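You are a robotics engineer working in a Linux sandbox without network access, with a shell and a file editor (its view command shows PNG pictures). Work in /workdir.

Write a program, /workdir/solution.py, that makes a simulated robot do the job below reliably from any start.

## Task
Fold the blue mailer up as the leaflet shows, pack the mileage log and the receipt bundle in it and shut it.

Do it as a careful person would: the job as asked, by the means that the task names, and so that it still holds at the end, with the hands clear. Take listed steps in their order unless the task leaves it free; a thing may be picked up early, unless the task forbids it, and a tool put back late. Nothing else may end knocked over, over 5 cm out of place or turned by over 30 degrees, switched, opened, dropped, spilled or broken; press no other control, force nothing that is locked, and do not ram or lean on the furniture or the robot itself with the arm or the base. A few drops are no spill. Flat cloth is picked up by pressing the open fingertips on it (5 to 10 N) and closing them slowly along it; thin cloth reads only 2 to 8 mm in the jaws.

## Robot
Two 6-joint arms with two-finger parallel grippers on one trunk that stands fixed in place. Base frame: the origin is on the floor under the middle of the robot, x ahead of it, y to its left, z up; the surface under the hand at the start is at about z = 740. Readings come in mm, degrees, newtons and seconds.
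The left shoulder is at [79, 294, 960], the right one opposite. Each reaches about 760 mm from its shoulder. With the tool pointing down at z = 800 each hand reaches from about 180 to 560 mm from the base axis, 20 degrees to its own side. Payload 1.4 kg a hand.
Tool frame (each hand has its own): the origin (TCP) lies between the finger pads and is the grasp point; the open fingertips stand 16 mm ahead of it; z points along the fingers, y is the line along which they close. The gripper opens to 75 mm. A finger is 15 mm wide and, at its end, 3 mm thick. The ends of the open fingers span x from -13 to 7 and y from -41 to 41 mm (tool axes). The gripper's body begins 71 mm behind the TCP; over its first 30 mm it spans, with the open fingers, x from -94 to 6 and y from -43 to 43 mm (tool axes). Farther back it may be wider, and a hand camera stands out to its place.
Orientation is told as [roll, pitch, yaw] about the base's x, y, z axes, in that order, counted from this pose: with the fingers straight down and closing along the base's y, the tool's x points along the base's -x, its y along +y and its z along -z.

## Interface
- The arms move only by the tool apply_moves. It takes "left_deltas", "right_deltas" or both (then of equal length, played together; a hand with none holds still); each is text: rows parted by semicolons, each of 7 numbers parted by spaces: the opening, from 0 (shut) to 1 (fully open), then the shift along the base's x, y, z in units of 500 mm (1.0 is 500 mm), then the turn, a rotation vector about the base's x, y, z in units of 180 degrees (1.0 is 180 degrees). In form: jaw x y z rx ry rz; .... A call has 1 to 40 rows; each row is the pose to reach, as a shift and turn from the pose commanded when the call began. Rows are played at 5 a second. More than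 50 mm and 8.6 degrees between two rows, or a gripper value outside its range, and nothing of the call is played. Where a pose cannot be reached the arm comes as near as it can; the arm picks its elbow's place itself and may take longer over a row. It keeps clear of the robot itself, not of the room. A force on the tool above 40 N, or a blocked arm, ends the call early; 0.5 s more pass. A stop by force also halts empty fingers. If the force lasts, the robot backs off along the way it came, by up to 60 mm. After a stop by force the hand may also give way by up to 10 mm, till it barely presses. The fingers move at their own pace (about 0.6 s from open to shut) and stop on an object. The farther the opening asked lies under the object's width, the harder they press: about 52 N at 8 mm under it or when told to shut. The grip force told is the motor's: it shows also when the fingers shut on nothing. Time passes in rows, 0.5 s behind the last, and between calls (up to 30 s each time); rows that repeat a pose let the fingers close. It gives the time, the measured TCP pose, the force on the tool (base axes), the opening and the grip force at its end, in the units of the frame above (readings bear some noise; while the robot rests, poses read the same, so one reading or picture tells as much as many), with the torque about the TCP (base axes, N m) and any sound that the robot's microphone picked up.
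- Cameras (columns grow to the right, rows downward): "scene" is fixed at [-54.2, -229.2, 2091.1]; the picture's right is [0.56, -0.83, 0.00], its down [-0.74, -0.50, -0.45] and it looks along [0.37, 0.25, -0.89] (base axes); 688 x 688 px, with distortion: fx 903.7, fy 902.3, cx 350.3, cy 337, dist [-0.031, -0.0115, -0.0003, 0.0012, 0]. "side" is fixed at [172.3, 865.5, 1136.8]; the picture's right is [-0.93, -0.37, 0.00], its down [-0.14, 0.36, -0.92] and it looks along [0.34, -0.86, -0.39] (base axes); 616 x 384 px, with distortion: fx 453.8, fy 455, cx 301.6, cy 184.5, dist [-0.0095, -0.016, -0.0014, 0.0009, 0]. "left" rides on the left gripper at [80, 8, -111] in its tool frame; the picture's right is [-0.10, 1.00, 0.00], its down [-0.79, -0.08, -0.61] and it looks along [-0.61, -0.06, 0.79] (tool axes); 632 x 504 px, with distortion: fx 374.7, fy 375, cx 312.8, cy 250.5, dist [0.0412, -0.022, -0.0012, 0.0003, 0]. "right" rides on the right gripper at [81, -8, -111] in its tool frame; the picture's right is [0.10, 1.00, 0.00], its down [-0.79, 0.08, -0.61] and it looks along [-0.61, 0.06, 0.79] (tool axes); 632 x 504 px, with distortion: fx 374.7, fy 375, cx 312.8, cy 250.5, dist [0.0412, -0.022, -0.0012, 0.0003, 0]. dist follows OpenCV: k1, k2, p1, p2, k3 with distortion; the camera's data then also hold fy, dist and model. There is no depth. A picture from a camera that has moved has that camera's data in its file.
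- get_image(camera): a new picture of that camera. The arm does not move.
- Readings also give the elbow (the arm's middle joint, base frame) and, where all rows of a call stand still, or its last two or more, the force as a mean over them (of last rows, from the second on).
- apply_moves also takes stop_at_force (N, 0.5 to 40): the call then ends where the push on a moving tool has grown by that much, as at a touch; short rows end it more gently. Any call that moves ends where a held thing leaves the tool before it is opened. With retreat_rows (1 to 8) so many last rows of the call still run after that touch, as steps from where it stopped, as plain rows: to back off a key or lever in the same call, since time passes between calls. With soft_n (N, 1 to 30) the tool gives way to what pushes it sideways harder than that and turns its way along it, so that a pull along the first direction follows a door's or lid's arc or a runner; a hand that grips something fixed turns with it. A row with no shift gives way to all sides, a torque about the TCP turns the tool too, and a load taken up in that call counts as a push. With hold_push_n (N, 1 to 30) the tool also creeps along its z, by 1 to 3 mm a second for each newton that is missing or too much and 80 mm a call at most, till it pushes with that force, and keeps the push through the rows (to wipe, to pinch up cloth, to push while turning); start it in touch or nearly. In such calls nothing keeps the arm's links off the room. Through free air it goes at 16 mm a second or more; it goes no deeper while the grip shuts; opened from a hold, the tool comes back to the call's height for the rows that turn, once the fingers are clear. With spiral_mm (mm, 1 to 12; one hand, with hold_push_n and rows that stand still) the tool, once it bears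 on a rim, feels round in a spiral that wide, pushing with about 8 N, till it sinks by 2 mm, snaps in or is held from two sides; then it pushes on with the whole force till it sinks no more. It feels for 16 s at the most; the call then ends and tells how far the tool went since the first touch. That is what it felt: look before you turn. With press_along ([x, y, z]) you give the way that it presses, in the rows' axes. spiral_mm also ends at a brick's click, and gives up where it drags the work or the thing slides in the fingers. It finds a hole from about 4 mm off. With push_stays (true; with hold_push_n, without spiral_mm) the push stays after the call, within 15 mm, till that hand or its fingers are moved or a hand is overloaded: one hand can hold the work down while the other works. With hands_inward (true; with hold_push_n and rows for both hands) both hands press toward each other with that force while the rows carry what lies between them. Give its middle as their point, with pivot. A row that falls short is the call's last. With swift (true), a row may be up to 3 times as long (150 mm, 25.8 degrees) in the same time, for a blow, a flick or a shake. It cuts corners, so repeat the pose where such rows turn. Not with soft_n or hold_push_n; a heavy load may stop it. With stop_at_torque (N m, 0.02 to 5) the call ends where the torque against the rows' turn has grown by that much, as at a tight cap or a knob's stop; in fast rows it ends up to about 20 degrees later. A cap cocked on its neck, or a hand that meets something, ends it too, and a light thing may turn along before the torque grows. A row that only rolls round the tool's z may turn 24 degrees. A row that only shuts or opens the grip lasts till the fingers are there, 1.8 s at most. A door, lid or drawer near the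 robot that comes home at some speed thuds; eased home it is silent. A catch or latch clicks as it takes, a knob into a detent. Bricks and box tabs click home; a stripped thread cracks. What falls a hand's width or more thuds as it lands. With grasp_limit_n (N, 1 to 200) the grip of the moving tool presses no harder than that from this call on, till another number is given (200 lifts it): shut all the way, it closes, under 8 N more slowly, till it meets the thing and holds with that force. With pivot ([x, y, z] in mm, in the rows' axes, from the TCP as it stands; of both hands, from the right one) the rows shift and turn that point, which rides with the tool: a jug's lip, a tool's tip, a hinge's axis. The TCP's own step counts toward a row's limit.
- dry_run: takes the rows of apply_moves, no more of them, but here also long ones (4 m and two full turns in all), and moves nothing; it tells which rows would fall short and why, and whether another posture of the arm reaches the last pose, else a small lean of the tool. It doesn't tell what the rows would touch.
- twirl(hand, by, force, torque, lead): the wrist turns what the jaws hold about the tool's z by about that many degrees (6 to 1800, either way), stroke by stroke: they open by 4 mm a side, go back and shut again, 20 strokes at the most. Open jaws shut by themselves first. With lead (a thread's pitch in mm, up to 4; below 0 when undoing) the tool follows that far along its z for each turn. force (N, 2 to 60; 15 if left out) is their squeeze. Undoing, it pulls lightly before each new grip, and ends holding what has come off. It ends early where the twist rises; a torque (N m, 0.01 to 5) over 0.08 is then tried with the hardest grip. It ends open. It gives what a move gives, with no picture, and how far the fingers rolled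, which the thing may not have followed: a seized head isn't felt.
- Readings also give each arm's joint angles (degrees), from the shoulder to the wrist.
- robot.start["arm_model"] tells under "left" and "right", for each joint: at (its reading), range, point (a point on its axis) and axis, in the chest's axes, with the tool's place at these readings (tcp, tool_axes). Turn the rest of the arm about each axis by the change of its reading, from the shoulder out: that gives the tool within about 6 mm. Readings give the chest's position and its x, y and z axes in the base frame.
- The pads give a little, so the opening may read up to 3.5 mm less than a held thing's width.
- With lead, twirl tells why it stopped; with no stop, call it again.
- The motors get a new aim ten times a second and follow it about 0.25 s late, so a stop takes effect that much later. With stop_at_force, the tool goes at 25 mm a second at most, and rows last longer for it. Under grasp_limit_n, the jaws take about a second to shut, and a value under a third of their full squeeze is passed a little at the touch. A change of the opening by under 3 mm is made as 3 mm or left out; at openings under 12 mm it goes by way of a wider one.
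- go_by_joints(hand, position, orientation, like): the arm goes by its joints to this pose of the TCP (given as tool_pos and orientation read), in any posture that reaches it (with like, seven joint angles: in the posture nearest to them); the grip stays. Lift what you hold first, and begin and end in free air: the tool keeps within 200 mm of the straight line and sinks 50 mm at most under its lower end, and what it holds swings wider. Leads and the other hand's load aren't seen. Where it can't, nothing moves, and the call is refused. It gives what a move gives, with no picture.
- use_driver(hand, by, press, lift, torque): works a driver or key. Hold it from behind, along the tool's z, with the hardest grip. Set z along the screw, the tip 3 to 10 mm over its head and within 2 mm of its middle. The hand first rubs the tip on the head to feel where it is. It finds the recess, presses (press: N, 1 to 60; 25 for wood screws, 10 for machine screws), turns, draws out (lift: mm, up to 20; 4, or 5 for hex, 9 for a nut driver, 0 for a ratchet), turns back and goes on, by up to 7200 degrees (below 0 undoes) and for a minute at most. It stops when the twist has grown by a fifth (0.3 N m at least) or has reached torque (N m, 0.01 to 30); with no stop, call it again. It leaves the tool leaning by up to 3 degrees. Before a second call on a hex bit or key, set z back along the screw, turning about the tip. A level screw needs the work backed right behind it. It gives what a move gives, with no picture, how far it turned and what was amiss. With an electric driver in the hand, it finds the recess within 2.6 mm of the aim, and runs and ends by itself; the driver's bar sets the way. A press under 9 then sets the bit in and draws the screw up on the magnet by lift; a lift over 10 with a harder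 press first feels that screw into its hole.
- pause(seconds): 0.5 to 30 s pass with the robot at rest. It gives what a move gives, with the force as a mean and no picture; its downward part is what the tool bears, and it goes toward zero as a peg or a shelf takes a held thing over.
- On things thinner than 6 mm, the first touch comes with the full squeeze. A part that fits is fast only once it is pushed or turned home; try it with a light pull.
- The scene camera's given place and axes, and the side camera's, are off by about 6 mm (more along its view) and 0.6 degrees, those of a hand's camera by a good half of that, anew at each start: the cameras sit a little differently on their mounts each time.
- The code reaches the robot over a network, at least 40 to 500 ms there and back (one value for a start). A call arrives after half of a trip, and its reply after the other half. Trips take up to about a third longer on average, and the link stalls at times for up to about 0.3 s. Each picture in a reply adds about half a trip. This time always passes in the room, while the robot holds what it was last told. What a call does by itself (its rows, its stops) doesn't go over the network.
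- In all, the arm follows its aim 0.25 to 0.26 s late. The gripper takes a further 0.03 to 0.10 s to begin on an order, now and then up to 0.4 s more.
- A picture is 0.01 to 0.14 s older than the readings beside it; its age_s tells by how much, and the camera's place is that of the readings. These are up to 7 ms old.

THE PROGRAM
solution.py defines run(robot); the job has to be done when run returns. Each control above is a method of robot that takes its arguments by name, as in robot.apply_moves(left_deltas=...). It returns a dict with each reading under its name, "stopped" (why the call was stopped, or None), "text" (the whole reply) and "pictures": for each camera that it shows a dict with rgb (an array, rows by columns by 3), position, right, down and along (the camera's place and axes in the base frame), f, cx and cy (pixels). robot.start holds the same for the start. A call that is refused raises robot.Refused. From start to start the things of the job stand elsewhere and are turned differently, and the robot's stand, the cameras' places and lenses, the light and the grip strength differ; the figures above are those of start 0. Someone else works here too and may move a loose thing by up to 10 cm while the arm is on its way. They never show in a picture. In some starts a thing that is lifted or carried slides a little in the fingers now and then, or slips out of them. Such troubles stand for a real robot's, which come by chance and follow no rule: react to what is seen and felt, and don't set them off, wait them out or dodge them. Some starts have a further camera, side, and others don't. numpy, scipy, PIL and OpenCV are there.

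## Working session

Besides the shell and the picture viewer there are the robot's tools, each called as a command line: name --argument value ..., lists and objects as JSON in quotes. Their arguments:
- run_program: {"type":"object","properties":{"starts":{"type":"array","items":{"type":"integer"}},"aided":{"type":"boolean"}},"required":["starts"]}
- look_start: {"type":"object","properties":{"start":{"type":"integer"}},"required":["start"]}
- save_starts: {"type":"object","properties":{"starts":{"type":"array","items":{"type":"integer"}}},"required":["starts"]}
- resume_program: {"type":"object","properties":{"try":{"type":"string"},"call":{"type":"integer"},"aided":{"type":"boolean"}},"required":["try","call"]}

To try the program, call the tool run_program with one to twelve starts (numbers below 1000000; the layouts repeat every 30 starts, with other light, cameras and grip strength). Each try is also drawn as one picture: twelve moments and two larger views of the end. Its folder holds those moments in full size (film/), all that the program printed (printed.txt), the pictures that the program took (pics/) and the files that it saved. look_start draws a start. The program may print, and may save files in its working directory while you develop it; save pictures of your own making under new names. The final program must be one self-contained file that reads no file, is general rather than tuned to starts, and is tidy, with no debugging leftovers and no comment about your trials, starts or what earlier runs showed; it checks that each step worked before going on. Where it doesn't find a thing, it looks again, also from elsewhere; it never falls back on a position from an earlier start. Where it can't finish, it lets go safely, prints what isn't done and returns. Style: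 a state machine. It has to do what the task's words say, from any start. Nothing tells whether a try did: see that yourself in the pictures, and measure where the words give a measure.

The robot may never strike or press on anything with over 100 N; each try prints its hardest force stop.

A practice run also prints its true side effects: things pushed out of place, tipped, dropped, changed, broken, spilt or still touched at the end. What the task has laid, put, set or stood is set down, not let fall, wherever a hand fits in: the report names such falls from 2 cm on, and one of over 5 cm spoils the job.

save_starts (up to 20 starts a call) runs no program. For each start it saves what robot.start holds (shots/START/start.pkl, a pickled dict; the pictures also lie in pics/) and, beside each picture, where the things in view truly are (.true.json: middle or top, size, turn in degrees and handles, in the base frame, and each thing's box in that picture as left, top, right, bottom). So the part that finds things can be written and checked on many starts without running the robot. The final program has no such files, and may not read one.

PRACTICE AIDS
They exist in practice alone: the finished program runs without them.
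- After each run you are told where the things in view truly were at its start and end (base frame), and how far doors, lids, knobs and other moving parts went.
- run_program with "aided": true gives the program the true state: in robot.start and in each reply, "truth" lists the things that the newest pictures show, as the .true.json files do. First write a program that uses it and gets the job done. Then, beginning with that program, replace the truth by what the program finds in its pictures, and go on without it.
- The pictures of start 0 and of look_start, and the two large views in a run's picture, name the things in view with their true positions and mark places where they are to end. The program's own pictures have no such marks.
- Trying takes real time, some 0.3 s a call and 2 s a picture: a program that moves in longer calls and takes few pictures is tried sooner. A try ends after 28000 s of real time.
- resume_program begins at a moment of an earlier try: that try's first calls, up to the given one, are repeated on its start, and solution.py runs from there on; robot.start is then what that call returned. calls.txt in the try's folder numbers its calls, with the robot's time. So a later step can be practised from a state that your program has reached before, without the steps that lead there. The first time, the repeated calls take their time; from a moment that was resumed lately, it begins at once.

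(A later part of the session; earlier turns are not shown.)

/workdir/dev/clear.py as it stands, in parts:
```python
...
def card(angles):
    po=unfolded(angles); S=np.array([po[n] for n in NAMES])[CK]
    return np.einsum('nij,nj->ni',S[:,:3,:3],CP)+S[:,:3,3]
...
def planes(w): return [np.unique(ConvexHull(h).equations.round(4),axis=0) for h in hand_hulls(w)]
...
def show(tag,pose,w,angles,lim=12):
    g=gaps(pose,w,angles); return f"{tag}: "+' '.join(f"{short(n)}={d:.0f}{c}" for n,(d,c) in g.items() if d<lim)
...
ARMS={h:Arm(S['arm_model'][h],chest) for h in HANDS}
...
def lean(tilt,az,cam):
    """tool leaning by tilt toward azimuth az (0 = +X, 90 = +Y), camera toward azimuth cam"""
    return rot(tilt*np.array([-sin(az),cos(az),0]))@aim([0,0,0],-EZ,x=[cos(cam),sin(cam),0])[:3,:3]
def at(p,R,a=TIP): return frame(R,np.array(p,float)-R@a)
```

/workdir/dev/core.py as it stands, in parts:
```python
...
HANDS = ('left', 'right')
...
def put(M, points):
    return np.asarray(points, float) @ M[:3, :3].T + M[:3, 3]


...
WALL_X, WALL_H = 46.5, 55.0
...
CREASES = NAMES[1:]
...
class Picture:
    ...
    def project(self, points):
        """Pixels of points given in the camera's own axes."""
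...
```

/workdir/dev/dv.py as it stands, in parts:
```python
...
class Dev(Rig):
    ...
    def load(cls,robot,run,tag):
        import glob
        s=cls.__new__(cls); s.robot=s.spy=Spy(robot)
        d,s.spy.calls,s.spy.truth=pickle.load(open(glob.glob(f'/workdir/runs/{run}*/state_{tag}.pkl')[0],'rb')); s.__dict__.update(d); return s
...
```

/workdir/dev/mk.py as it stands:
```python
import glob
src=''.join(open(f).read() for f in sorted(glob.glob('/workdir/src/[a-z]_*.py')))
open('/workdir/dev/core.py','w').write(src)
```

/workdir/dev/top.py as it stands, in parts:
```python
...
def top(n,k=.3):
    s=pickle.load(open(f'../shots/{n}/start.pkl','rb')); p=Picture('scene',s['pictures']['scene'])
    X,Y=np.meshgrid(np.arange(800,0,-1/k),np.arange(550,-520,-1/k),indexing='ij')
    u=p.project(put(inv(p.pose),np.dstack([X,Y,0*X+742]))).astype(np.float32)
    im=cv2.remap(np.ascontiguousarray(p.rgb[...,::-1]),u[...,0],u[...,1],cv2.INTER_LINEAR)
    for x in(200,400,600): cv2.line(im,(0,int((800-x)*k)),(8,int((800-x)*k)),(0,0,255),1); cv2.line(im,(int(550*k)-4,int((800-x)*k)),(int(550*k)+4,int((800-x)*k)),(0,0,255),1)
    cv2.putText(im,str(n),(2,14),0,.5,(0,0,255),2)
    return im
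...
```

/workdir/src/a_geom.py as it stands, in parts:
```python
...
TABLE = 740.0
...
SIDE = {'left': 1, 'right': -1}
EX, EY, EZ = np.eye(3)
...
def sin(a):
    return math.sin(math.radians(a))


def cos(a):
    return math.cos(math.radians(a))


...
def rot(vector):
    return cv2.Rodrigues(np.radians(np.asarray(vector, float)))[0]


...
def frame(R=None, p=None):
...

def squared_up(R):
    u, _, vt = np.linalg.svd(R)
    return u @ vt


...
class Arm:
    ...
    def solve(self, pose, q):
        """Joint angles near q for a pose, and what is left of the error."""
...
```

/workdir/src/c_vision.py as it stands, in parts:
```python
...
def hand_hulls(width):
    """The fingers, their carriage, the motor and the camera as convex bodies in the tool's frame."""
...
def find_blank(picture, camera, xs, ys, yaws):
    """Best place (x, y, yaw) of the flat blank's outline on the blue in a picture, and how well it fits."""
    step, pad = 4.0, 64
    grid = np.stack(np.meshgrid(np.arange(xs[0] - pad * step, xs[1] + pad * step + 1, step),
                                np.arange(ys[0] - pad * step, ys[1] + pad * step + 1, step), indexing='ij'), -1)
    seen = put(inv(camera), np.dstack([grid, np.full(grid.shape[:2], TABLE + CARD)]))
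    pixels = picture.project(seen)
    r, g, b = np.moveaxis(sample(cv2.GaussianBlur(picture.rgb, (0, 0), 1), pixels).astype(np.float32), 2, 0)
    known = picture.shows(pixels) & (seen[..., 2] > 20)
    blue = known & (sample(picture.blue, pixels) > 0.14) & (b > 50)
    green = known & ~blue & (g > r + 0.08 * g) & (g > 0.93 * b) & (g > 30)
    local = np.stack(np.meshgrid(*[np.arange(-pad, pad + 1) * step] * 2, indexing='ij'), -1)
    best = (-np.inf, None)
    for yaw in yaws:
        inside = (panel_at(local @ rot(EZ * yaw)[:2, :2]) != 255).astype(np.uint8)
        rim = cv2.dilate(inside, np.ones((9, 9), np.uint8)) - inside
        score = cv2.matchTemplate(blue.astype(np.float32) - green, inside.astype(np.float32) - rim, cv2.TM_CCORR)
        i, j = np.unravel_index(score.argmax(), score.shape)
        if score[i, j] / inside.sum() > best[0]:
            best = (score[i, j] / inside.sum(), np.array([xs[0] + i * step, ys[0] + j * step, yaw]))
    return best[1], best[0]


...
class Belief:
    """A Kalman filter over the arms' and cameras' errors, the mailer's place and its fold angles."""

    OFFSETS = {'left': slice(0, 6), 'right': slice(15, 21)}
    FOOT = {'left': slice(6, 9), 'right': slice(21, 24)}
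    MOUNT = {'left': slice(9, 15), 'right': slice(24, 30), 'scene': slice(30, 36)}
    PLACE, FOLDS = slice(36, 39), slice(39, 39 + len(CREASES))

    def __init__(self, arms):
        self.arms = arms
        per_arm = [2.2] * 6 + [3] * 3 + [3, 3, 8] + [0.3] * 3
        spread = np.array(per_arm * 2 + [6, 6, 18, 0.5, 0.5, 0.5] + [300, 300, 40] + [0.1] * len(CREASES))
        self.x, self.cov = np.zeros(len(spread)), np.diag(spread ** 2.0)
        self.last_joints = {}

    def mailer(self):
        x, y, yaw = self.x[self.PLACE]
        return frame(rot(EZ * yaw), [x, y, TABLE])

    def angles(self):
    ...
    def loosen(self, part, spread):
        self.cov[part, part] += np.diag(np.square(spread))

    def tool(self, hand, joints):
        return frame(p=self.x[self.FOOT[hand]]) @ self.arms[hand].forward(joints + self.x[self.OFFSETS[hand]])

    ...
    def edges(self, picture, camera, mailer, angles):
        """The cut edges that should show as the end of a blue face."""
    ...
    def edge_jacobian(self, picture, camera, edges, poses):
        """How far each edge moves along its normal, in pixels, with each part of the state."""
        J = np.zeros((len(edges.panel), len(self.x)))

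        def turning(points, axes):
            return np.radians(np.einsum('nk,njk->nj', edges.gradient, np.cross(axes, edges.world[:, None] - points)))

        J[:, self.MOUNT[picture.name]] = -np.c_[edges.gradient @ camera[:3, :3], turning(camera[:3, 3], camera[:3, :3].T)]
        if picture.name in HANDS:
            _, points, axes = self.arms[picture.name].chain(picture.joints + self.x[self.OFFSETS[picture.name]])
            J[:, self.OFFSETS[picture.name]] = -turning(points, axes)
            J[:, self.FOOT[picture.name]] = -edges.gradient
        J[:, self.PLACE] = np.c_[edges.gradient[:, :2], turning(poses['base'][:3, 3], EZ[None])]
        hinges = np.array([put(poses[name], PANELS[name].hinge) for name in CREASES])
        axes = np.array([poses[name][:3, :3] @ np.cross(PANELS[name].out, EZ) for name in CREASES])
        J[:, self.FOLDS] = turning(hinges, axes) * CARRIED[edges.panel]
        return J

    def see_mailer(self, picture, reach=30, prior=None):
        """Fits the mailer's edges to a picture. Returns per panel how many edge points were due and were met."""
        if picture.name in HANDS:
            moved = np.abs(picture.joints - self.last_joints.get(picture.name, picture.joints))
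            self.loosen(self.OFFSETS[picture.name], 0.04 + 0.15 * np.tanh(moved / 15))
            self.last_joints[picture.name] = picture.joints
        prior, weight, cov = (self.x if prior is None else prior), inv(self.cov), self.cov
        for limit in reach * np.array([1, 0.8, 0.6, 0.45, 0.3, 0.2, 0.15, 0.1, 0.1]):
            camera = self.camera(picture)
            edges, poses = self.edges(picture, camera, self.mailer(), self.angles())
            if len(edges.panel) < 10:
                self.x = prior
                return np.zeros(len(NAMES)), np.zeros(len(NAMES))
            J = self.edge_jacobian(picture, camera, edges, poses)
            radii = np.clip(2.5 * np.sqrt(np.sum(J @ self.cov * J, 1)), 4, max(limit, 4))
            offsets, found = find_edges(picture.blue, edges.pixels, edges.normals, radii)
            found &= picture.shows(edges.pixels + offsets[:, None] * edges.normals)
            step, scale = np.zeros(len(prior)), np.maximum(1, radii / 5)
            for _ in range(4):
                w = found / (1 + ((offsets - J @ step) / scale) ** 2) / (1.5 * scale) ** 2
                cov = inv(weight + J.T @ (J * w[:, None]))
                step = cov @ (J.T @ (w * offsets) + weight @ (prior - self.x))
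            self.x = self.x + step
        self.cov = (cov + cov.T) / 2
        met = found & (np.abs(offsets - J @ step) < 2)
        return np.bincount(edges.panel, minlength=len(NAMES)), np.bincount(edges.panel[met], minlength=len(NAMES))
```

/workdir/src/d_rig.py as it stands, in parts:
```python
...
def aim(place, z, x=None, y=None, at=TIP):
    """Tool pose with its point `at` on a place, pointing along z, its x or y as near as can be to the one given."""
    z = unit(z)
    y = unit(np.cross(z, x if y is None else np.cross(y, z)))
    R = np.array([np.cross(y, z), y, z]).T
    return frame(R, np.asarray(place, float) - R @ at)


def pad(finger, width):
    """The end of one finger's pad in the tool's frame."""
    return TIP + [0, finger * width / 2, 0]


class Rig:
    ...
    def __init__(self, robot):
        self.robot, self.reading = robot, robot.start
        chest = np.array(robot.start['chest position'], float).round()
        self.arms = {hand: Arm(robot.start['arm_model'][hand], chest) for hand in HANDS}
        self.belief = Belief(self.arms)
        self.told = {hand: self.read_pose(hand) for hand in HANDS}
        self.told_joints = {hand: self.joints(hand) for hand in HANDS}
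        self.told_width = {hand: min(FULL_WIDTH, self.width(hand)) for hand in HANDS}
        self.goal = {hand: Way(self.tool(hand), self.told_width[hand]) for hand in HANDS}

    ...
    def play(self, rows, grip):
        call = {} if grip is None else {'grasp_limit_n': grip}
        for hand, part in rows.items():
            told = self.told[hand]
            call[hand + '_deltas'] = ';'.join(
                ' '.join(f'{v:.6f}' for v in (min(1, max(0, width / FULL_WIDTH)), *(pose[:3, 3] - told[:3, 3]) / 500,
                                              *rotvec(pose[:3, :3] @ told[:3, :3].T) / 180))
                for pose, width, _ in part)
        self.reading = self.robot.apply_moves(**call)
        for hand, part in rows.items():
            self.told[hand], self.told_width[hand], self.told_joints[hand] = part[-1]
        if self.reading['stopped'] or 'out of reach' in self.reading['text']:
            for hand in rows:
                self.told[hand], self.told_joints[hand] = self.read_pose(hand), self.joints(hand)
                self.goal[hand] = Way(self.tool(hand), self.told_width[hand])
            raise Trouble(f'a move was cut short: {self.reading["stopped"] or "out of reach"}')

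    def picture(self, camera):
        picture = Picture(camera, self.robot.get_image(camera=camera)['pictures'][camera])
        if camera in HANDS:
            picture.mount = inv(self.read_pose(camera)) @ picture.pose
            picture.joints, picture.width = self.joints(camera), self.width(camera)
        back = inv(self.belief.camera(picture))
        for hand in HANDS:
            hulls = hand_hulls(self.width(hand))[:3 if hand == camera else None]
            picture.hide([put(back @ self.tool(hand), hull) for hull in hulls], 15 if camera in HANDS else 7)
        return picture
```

View /workdir/pics/v.png

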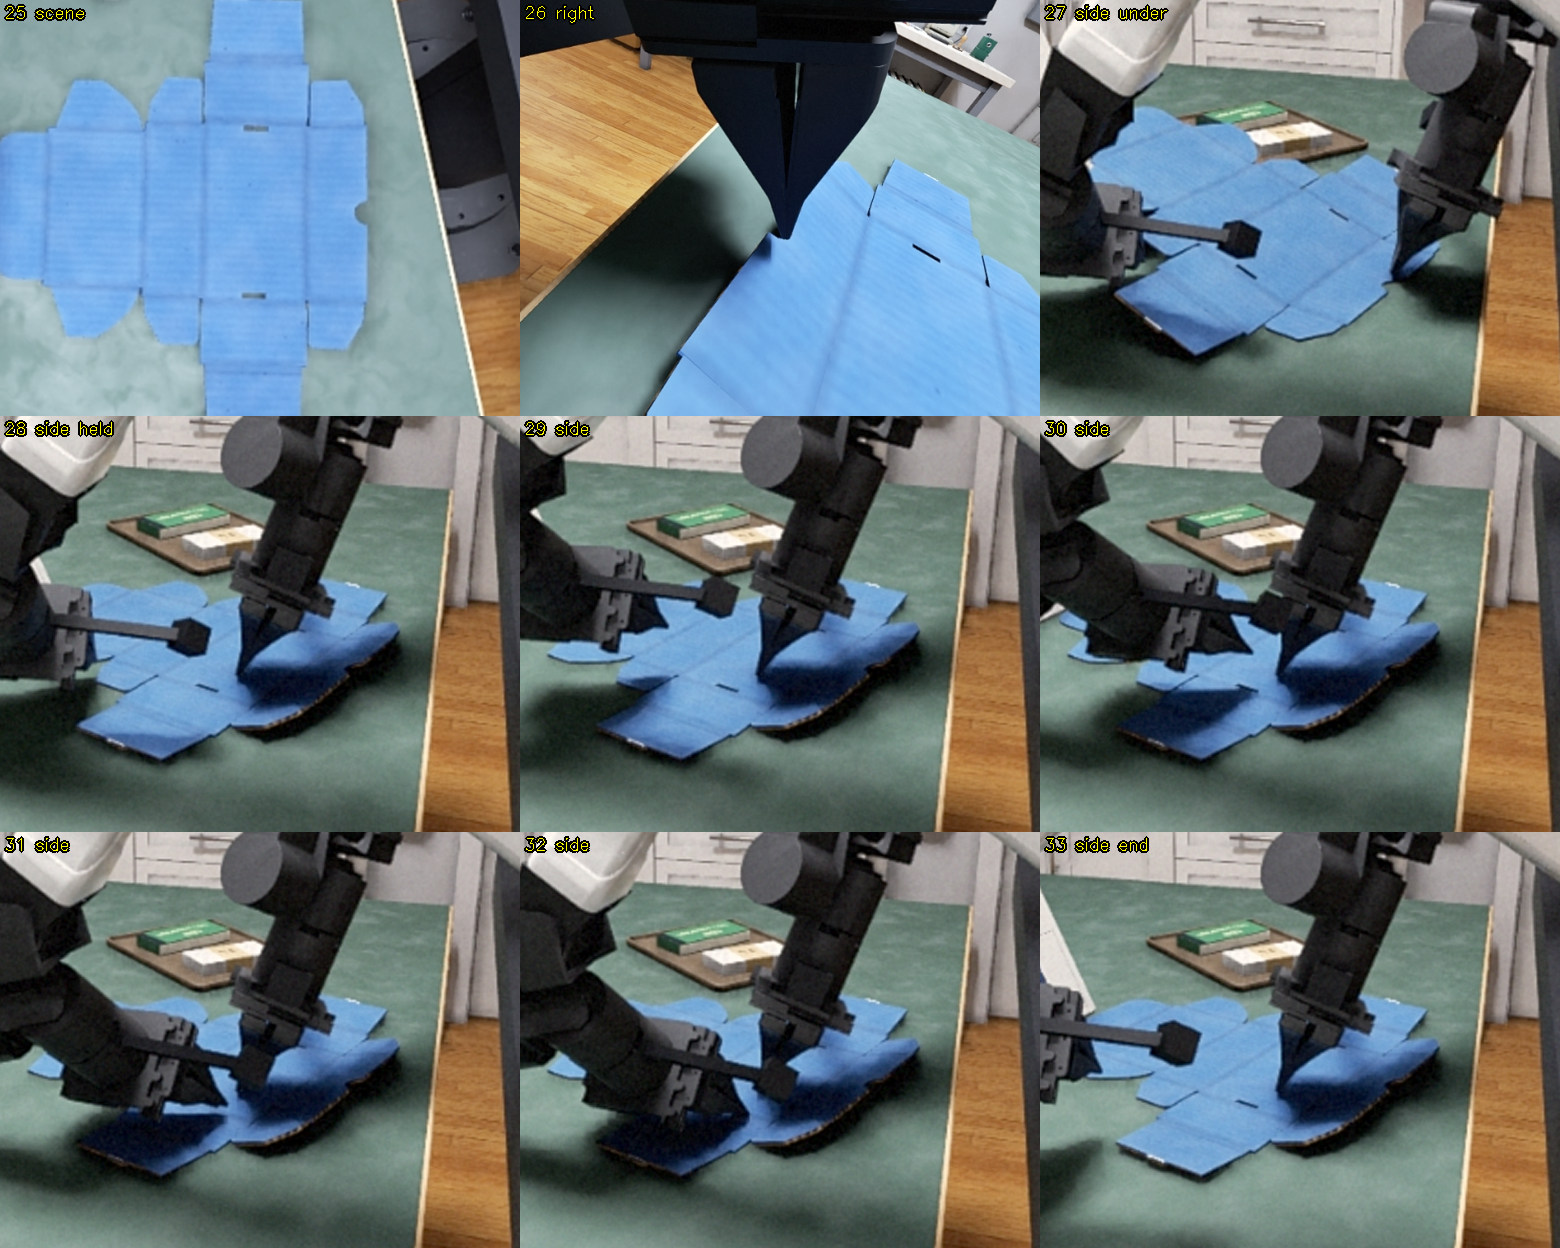

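```bash
cd /workdir/dev; cat body.py | head -30; python3 -c "
from clear import *
for h in HANDS:
    a=ARMS[h]; print(h); print(a.limits); print(a.at); print(a.points); print(a.axes); print(a.tool)
"; cat ../runs/037_start27/log.txt
```

```text
from clear import *
from scipy.optimize import differential_evolution
rec=[r for r in pickle.load(open('/workdir/runs/035_start25/dry.pkl','rb')) if r[2].startswith('every') or "row 2: the arm would meet the robot" in r[2]]
bad=np.array(['body' in r[2] for r in rec]); a=ARMS['left']; P=np.array([r[0] for r in rec]); Q=np.array([r[1] for r in rec])
H=hand_hulls(75); pts=np.vstack([H[2],H[3],[[x,y,z] for x in(20,50,80,96) for y in(-18,18) for z in(-98,-130)]])
W=np.einsum('nij,mj->nmi',P[:,:3,:3],pts)+P[:,None,:3,3]
def gap(p):
    dx=W[...,0]-p[0]; dz=W[...,2]-p[1]; d=np.where((dx>0)&(dz>0),np.hypot(dx,dz),np.maximum(dx,dz))
    return d.min(1)-p[2]
def cost(p):
    g=gap(p); return np.sum(1/(1+np.exp(np.clip(np.where(bad,-g,g)/2,-30,30))))
r=differential_evolution(cost,[(60,220),(760,900),(0,60)],seed=0,maxiter=60); g=gap(r.x); print(r.x,r.fun,((g<0)!=bad).sum())
for k in np.where(((g<0)!=bad)&(np.abs(g)>5))[0][:14]: print(bad[k],round(g[k]),put(P[k],TIP),put(P[k],[96,0,-114]),put(P[k],[-44,0,-131]),Q[k].round())
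left
[[-148.  173.]
 [ -88.  118.]
 [   2.  175.]
 [ -88.   88.]
 [   2.  178.]
 [-118.  118.]]
[35.4 23.4 82.3 73.7 89.6 35.3]
[[  60.   300.   919.1]
 [  76.3  288.4  960. ]
 [ 161.9  227.6 1202.2]
 [ 367.4   81.6 1193.4]
 [ 400.2   58.3 1119.8]
 [ 368.2   80.8 1084.1]]
[[ 0.   0.  -1. ]
 [ 0.6  0.8  0. ]
 [ 0.6  0.8  0. ]
 [ 0.6  0.8  0. ]
 [ 0.8 -0.6  0. ]
 [-0.   0.   1. ]]
[[ -1.    0.    0.  324.7]
 [  0.    1.   -0.   79.3]
 [ -0.   -0.   -1.  953. ]
 [  0.    0.    0.    1. ]]
right
[[-148.  173.]
 [ -88.  118.]
 [   2.  175.]
 [ -88.   88.]
 [   2.  178.]
 [-118.  118.]]
[10.6 14.  81.3 84.6 89.6 10.7]
[[  60.  -300.   919.1]
 [  79.7 -296.3  960. ]
 [ 142.2 -284.5 1216.2]
 [ 387.4 -238.5 1253.4]
 [ 426.4 -231.2 1179.4]
 [ 387.6 -238.2 1144.1]]
[[ 0.   0.   1. ]
 [-0.2  1.   0. ]
 [-0.2  1.   0. ]
 [-0.2  1.   0. ]
 [-1.  -0.2 -0. ]
 [ 0.   0.  -1. ]]
[[  -1.     0.     0.   343.6]
 [   0.     1.     0.  -237.3]
 [  -0.     0.    -1.  1013.1]
 [   0.     0.     0.     1. ]]
  tap 68 [-0.6 68.3  3.2]
  tap 76.8 [ 1.  75.2  3. ]
  tap 78.8 [-0.2 78.3  0.3]
CP slot call 31
 open box [377.0, 94.0] -8 tilt 0  tip [-0.2 78.1  0.3] F [ 1.2 -0.3  3.8] w 0.0 g 0.2
 15 box [376.0, 95.0] -8 tilt 0  tip [-1.9 79.1 14.4] F [ 0.7  0.8 -1.6] w 0.0 g 0.1
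 30 box [375.0, 96.0] -8 tilt 1  tip [-3.1 79.6 28.3] F [-0.4  0.1 -2.1] w 0.0 g 0.0
 50 box [375.0, 96.0] -8 tilt 1  tip [-2.6 80.3 48.5] F [-0.6  0.  -0.8] w 0.0 g 0.0
[up] t=70 box [375.0, 96.0] -8 tilt 1 
[later] t=81 box [376.0, 96.0] -8 tilt 1 
[90] t=83 box [376.0, 96.0] -8 tilt 2 
 later box [377.0, 96.0] -7 tilt 3  tip [-1.3 79.5 88.9] F [ 0.1  0.  -1. ] w 0.0 g 0.1
```

View /workdir/runs/037_start27/film.png

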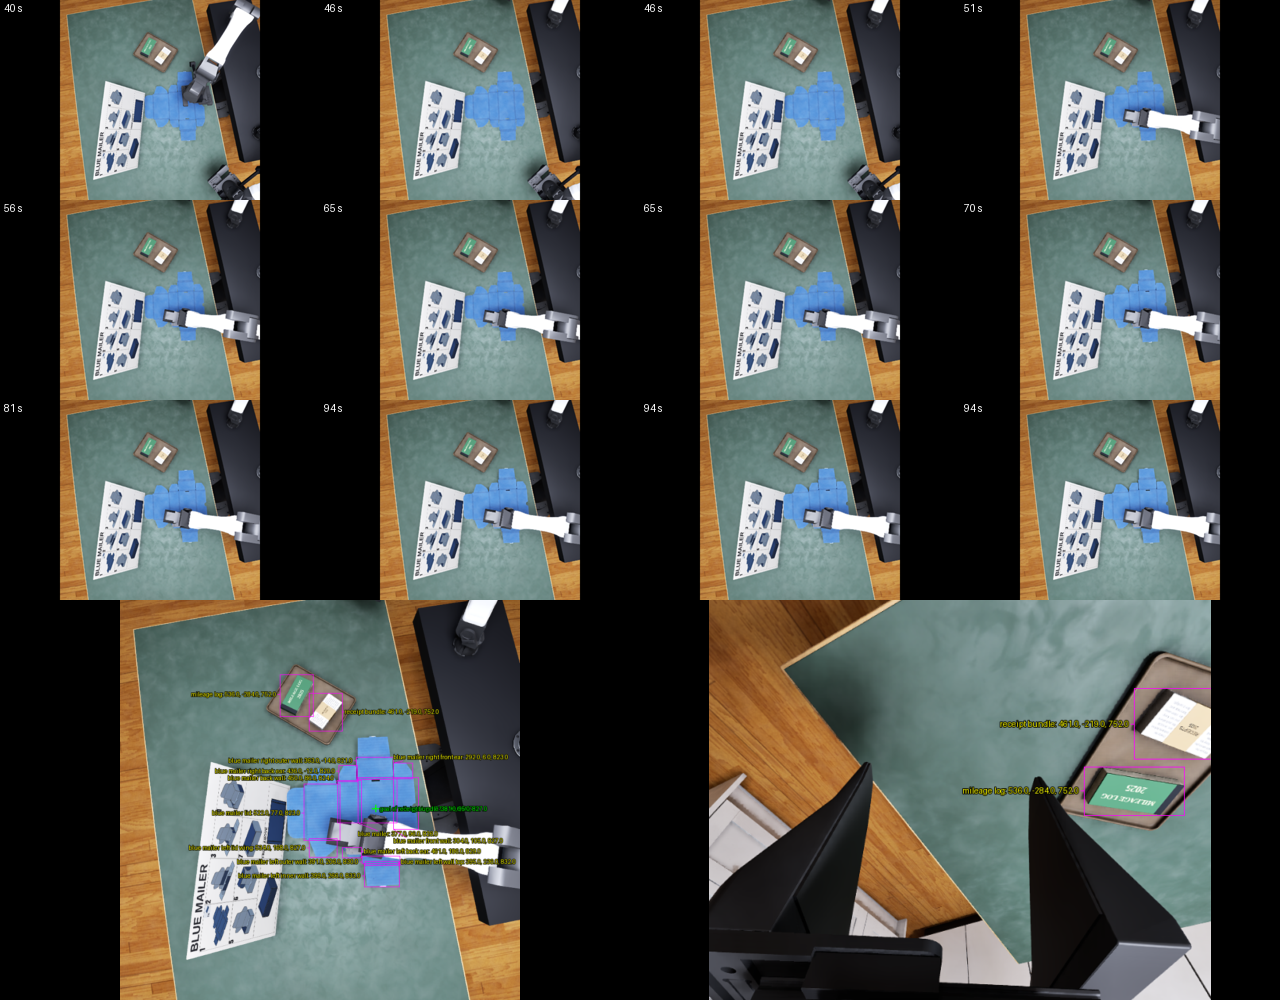

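```bash
cd /workdir/dev; cat top.py; python3 - <<'E'
from clear import *
import glob
ims=[]
for n,c in ((0,'scene'),(25,'scene'),(27,'side'),(8,'scene'),(12,'scene'),(0,'side')):
    S=pickle.load(open(f'/workdir/shots/{n}/start.pkl','rb'))
    if c not in S['pictures']: continue
    p=Picture(c,S['pictures'][c]); im=(255*(p.rgb[...,::-1]/255.)**.6).astype(np.uint8).copy(); back=inv(p.pose)
    for (x,z),col in (((130,860),(0,0,255)),((130,740),(0,255,0)),((60,919),(255,0,0))):
        u=p.project(put(back,[[x,y,z] for y in np.linspace(-400,400,9)])); cv2.polylines(im,[u.astype(np.int32)],False,col,1)
    ims.append(cv2.resize(im,(int(im.shape[1]*480/im.shape[0]),480))[:,:520] if c=='scene' else cv2.resize(im,(770,480))[:,-480:])
cv2.imwrite('/workdir/pics/v.png',np.vstack([np.hstack(ims[:3]),np.hstack(ims[3:6])]))
E
```

```text
from core import *
import pickle,sys
def top(n,k=.3):
    s=pickle.load(open(f'../shots/{n}/start.pkl','rb')); p=Picture('scene',s['pictures']['scene'])
    X,Y=np.meshgrid(np.arange(800,0,-1/k),np.arange(550,-520,-1/k),indexing='ij')
    u=p.project(put(inv(p.pose),np.dstack([X,Y,0*X+742]))).astype(np.float32)
    im=cv2.remap(np.ascontiguousarray(p.rgb[...,::-1]),u[...,0],u[...,1],cv2.INTER_LINEAR)
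    for x in(200,400,600): cv2.line(im,(0,int((800-x)*k)),(8,int((800-x)*k)),(0,0,255),1); cv2.line(im,(int(550*k)-4,int((800-x)*k)),(int(550*k)+4,int((800-x)*k)),(0,0,255),1)
    cv2.putText(im,str(n),(2,14),0,.5,(0,0,255),2)
    return im
ims=[top(n) for n in range(30)]
cv2.imwrite('../pics/v.png',np.vstack([np.hstack(ims[i:i+5]) for i in range(0,30,5)]))
```

View /workdir/pics/v.png

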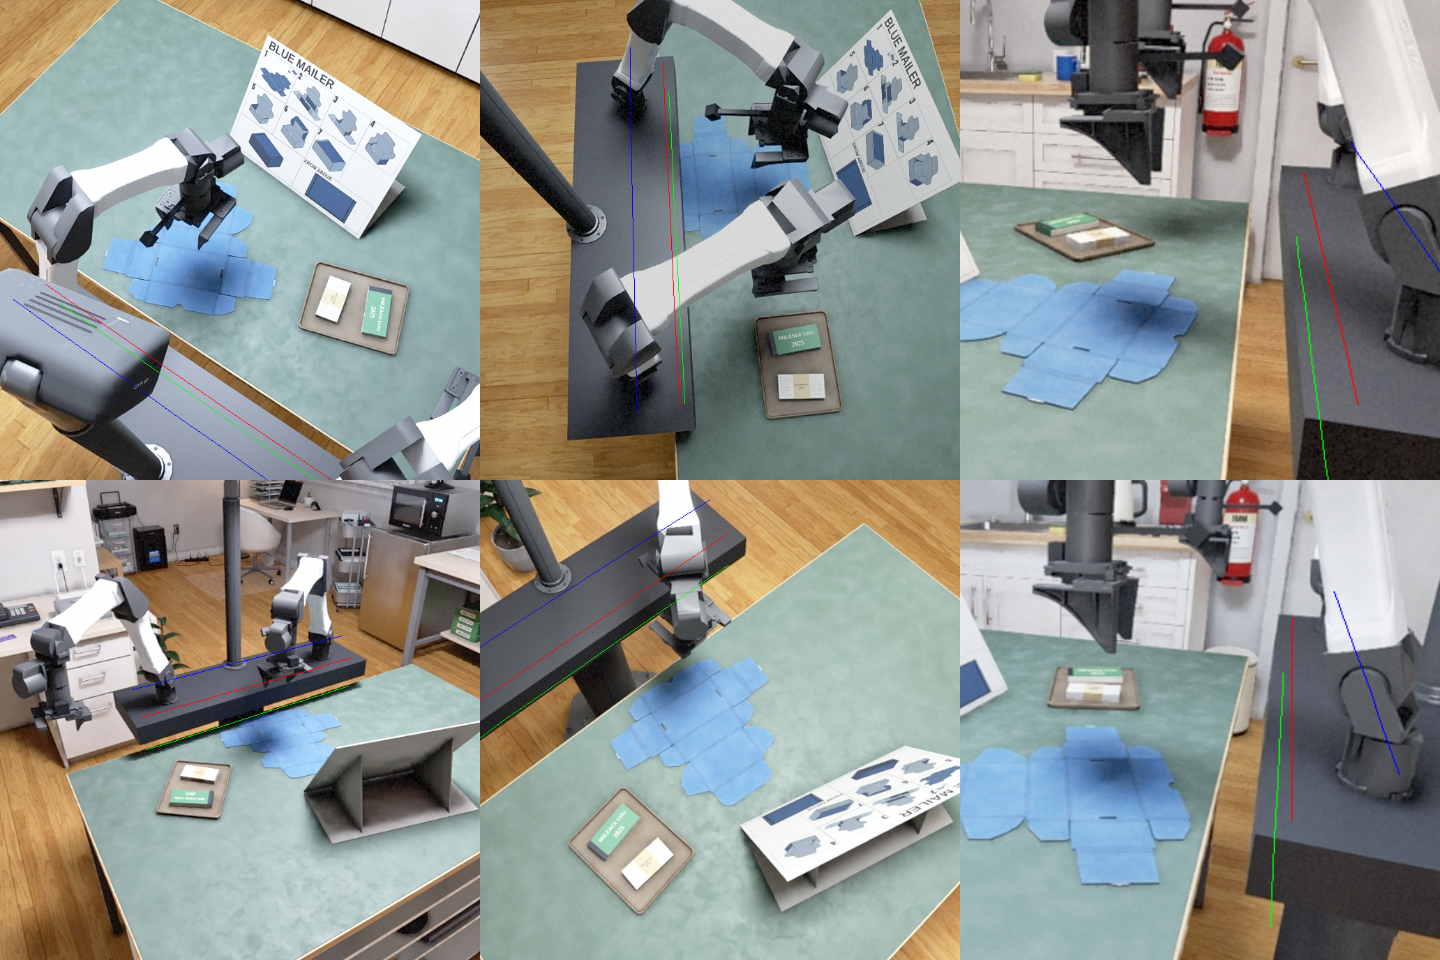

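```bash
cd /workdir/dev; python3 - <<'E'
from clear import *
import json
print([t['name'] for t in json.load(open('/workdir/shots/12/pics/000_scene.true.json'))] if isinstance(json.load(open('/workdir/shots/12/pics/000_scene.true.json')),list) else json.load(open('/workdir/shots/12/pics/000_scene.true.json')).keys())
ims=[]
for n,c in ((25,'scene'),(8,'scene'),(12,'scene'),(27,'side')):
    S=pickle.load(open(f'/workdir/shots/{n}/start.pkl','rb'))
    p=Picture(c,S['pictures'][c]); im=(255*(p.rgb[...,::-1]/255.)**.6).astype(np.uint8).copy(); back=inv(p.pose)
    for (x,z),col in (((160,850),(0,0,255)),((160,790),(0,255,0)),((-40,850),(255,0,0))):
        u=p.project(put(back,[[x,y,z] for y in np.linspace(-440,440,9)])); cv2.polylines(im,[u.astype(np.int32)],False,col,1)
    o=np.zeros((700,700,3),np.uint8); im=im[:700,:700]; o[:im.shape[0],:im.shape[1]]=im; ims.append(o)
cv2.imwrite('/workdir/pics/v.png',np.vstack([np.hstack(ims[:2]),np.hstack(ims[2:])])[:1100])
E
```

```text
dict_keys(['time_s', 'things'])
```

View /workdir/pics/v.png

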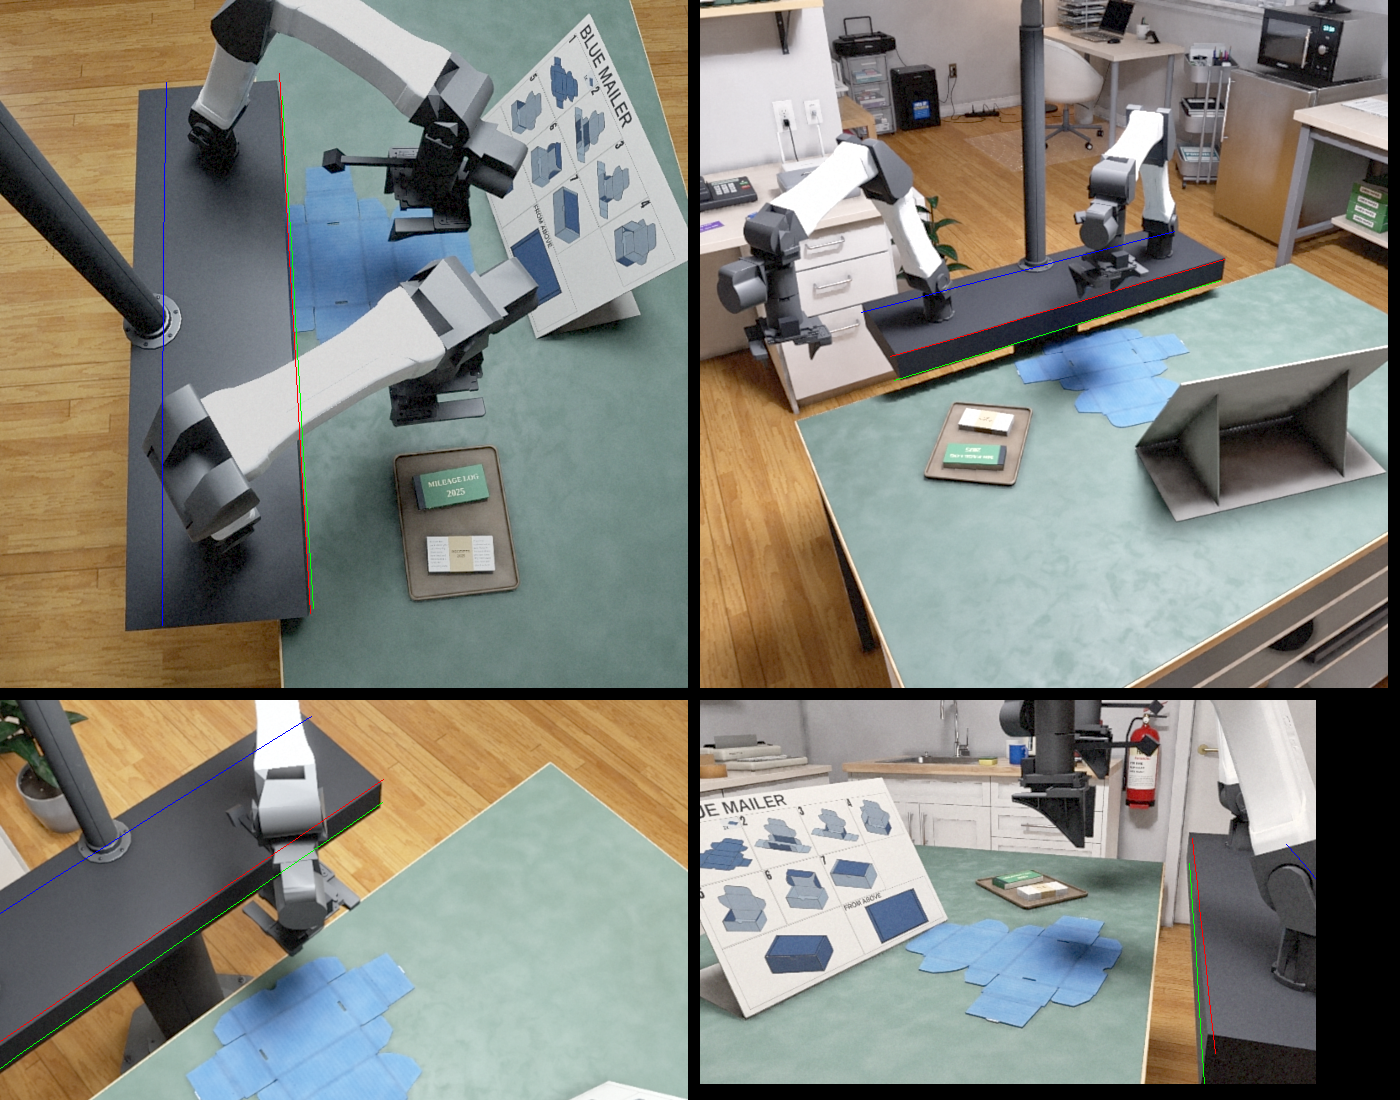

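```bash
cd /workdir; python3 - <<'E'
import re
s=open('src/c_vision.py').read()
s=s.replace("PLACE, FOLDS = slice(36, 39), slice(39, 39 + len(CREASES))","PLACE, FOLDS = slice(36, 42), slice(42, 42 + len(CREASES))")
s=s.replace("[6, 6, 18, 0.5, 0.5, 0.5] + [300, 300, 40] + [0.1] * len(CREASES))","[6, 6, 18, 0.5, 0.5, 0.5] + [1] * 6 + [0.1] * len(CREASES))")
s=s.replace("        self.last_joints = {}\n\n","        self.anchor, self.last_joints = np.eye(4), {}\n\n")
s=s.replace("""        x, y, yaw = self.x[self.PLACE]
        return frame(rot(EZ * yaw), [x, y, TABLE])
""","""        change = self.x[self.PLACE]
        return frame(rot(change[3:]) @ self.anchor[:3, :3], self.anchor[:3, 3] + change[:3])

    def put_mailer(self, pose, spread=None):
        self.anchor, self.x[self.PLACE] = pose, 0
        if spread is not None:
            self.cov[self.PLACE], self.cov[:, self.PLACE] = 0, 0
            self.loosen(self.PLACE, spread)

    def lay_mailer(self, shift, turn, pose=None):
        \"\"\"The mailer lies on the table, about where it was believed to be.\"\"\"
        pose = self.mailer() if pose is None else pose
        self.put_mailer(flat(*pose[:2, 3], heading(pose[:3, 0])), [shift, shift, 0.05, 0.05, 0.05, turn])
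""")
s=s.replace("J[:, self.PLACE] = np.c_[edges.gradient[:, :2], turning(poses['base'][:3, 3], EZ[None])]","J[:, self.PLACE] = np.c_[edges.gradient, turning(poses['base'][:3, 3], np.eye(3))]")
s=s.replace("        self.cov = (cov + cov.T) / 2\n","        self.cov = (cov + cov.T) / 2\n        self.put_mailer(self.mailer())\n")
s=s.replace("np.array([xs[0] + i * step, ys[0] + j * step, yaw]))","flat(xs[0] + i * step, ys[0] + j * step, yaw))")
open('src/c_vision.py','w').write(s)
s=open('src/a_geom.py').read()
s=s.replace("def squared_up(R):","""def heading(v):
    return math.degrees(math.atan2(v[1], v[0]))


def flat(x, y, yaw, z=TABLE):
    return frame(rot(EZ * yaw), [x, y, z])


def squared_up(R):""")
open('src/a_geom.py','w').write(s)
s=open('src/d_rig.py').read()
s=s.replace("def pad(finger, width):",'''def lean(tilt, toward, camera):
    """A hand with the fingers down and its camera toward one heading, then tilted toward another."""
    upright = aim([0, 0, 0], -EZ, x=[cos(camera), sin(camera), 0])[:3, :3]
    return rot(tilt * np.array([-sin(toward), cos(toward), 0])) @ upright


def pad(finger, width):''')
s=s.replace("        self.belief = Belief(self.arms)\n","        self.belief = Belief(self.arms)\n        self.holder, self.held = None, None\n")
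s=s.replace("""        if self.reading['stopped'] or 'out of reach'""","""        if self.holder:
            self.belief.put_mailer(self.tool(self.holder) @ self.held)
        if self.reading['stopped'] or 'out of reach'""")
s=s.replace("    def picture(self, camera):","""    def carry_with(self, hand):
        self.holder = hand
        self.held = inv(self.tool(hand)) @ self.belief.mailer() if hand else None

    def picture(self, camera):""")
open('src/d_rig.py','w').write(s)
E
cd dev; python3 mk.py; cat >> clear.py <<'E'

def hull_points(w,step=12):
    out=[]
    for h in hand_hulls(w):
        c=ConvexHull(h)
        for t in c.simplices:
            for i,j in((0,1),(1,2),(2,0)):
                a,b=h[t[i]],h[t[j]]; n=max(1,int(norm(b-a)/step)); out+=[a+(b-a)*k/n for k in range(n+1)]
    return np.unique(np.round(out),axis=0)
hull_points=functools.cache(hull_points)
def handgap(A,wa,B,wb):
    g=1e9
    for (P,w),(Q,v) in(((A,wa),(B,wb)),((B,wb),(A,wa))):
        X=put(inv(Q)@P,hull_points(round(w))); g=min(g,min((X@e[:,:3].T+e[:,3]).max(1).min() for e in planes(round(v))))
    return g
def beamgap(P):
    d=np.c_[P[:,0]-160,np.abs(P[:,2]-820)-30]; return np.where((d>0).all(1),norm(d,axis=1),d.max(1)).min()
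def margin(h,q): l=ARMS[h].limits; return np.minimum(q-l[:,0],l[:,1]-q).min()
def ikbest(h,pose):
    a=ARMS[h]; best=None
    for cam in(180,100,260):
        q0=a.solve(aim([300,SIDE[h]*200,900],-EZ,x=[cos(cam),sin(cam),0]),a.at)[0]; q,e=a.solve(pose,q0)
        if best is None or e<best[1]-.01: best=(q,e)
        if e<.1: break
    return best
def report(tag,B,angles,lim=15,**hands):
    """hands: name=(pose in the box frame, width)"""
    o=f'{tag}'
    for h,(P,w) in hands.items():
        q,e=ikbest(h,B@P); bg=beamgap(put(B@P,hull_points(round(w))))
        o+=f" |{h[0].upper()} q{q.round().astype(int)}"+(f' ERR{e:.0f}' if e>.5 else '')+(f' beam{bg:.0f}' if bg<30 else '')+show('',P,w,angles,lim).replace('T=','t=')
    if len(hands)==2: o+=f" |gap {handgap(*hands['left'],*hands['right']):.0f}"
    C=put(B,card(angles)); print(o+f" |card x{C[:,0].min():.0f}..{C[:,0].max():.0f} z{C[:,2].min():.0f}")
E
cat > p1.py <<'E'
from clear import *
B=flat(340,90,55,935)
Rp=aim([-33,0,1.5],EX,x=-EY)
report('hand',B,{},left=(at([0,76.3,0],lean(0,0,180)),8),right=(Rp,75))
def tipway(a,r,Y,R,off=3.2):
    d=EX*cos(a)+EZ*sin(a); n=EZ*cos(a)-EX*sin(a); return at(np.array([WALL_X,Y,1.5])+r*d-off*n,R)
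for roll in(0,30):
  B2=B@frame(rot(EX*roll))
  for a,t,az in((0,120,60),(30,100,55),(60,75,55),(90,55,55),(120,40,70),(150,35,80)):
    u=np.array([sin(t)*cos(az),sin(t)*sin(az),cos(t)]); R=aim([0,0,0],-u,x=-EX)[:3,:3]
    report(f'{roll} a={a}',B2,{'back wall':a},left=(tipway(a,52,50,R),0),right=(Rp,3))
E
python3 p1.py
```

```text
hand |L q[ 28   1 110  69  90  83]: b=-2f low=1f |R q[ 63  31 155 -88  98 -90] ERR41: fw=4b lfe=6b t=-60b |gap 32 |card x156..533 z936
0 a=0 |L q[ -16   98   18   88    2 -118] ERR412: bw=0f l=-2f tf=7f lbe=9f llw=-5b t=-133b |R q[ 63  31 155 -88  98 -90] ERR41: b=0f fw=0f lfe=0f t=-42b |gap 96 |card x156..533 z936
0 a=30 |L q[ -16   82   52   88    2 -118] ERR356: bw=-1f l=1f lbe=11f llw=-1b t=-43b |R q[ 63  31 155 -88  98 -90] ERR41: b=0f fw=0f lfe=0f t=-42b |gap 98 |card x156..524 z936
0 a=60 |L q[-13   2 135  20  16  34]: bw=-1f l=-1f lbe=12f llw=3f t=7b |R q[ 63  31 155 -88  98 -90] ERR41: b=0f fw=0f lfe=0f t=-42b |gap 93 |card x156..524 z936
0 a=90 |L q[ -5  -7 128  39  38  47]: bw=-0f l=-1f lbe=10f llw=7f |R q[ 63  31 155 -88  98 -90] ERR41: b=0f fw=0f lfe=0f t=-42b |gap 84 |card x156..524 z936
0 a=120 |L q[  9 -20 130  39  62  67]: bw=1f l=-1f llw=6f |R q[ 63  31 155 -88  98 -90] ERR41: b=0f fw=0f lfe=0f t=-42b |gap 60 |card x156..524 z936
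0 a=150 |L q[ 20 -23 134  37  76  77]: bw=1f l=-1f llw=9f |R q[ 63  31 155 -88  98 -90] ERR41: b=0f fw=0f lfe=0f t=-42b |gap 42 |card x156..524 z936
30 a=0 |L q[-17  33 156 -88  13 103] ERR96: bw=0f l=-2f tf=7f lbe=9f llw=-5b t=-133b |R q[ 62  24 155 -88  97 -60] ERR2: b=0f fw=0f lfe=0f t=-42b |gap 96 |card x178..520 z837
30 a=30 |L q[-13   8 128  21  16  34]: bw=-1f l=1f lbe=11f llw=-1b t=-43b |R q[ 62  24 155 -88  97 -60] ERR2: b=0f fw=0f lfe=0f t=-42b |gap 98 |card x178..541 z837
30 a=60 |L q[ -5   9 107  57  39  40]: bw=-1f l=-1f lbe=12f llw=3f t=7b |R q[ 62  24 155 -88  97 -60] ERR2: b=0f fw=0f lfe=0f t=-42b |gap 93 |card x178..530 z837
30 a=90 |L q[ 5 12 93 73 56 56]: bw=-0f l=-1f lbe=10f llw=7f |R q[ 62  24 155 -88  97 -60] ERR2: b=0f fw=0f lfe=0f t=-42b |gap 84 |card x178..503 z837
30 a=120 |L q[18 10 89 77 75 72]: bw=1f l=-1f llw=6f |R q[ 62  24 155 -88  97 -60] ERR2: b=0f fw=0f lfe=0f t=-42b |gap 60 |card x178..503 z837
30 a=150 |L q[25  8 93 76 84 80]: bw=1f l=-1f llw=9f |R q[ 62  24 155 -88  97 -60] ERR2: b=0f fw=0f lfe=0f t=-42b |gap 42 |card x178..503 z837
```

```bash
cd /workdir/dev; python3 top.py
```

```text
(no output)
```

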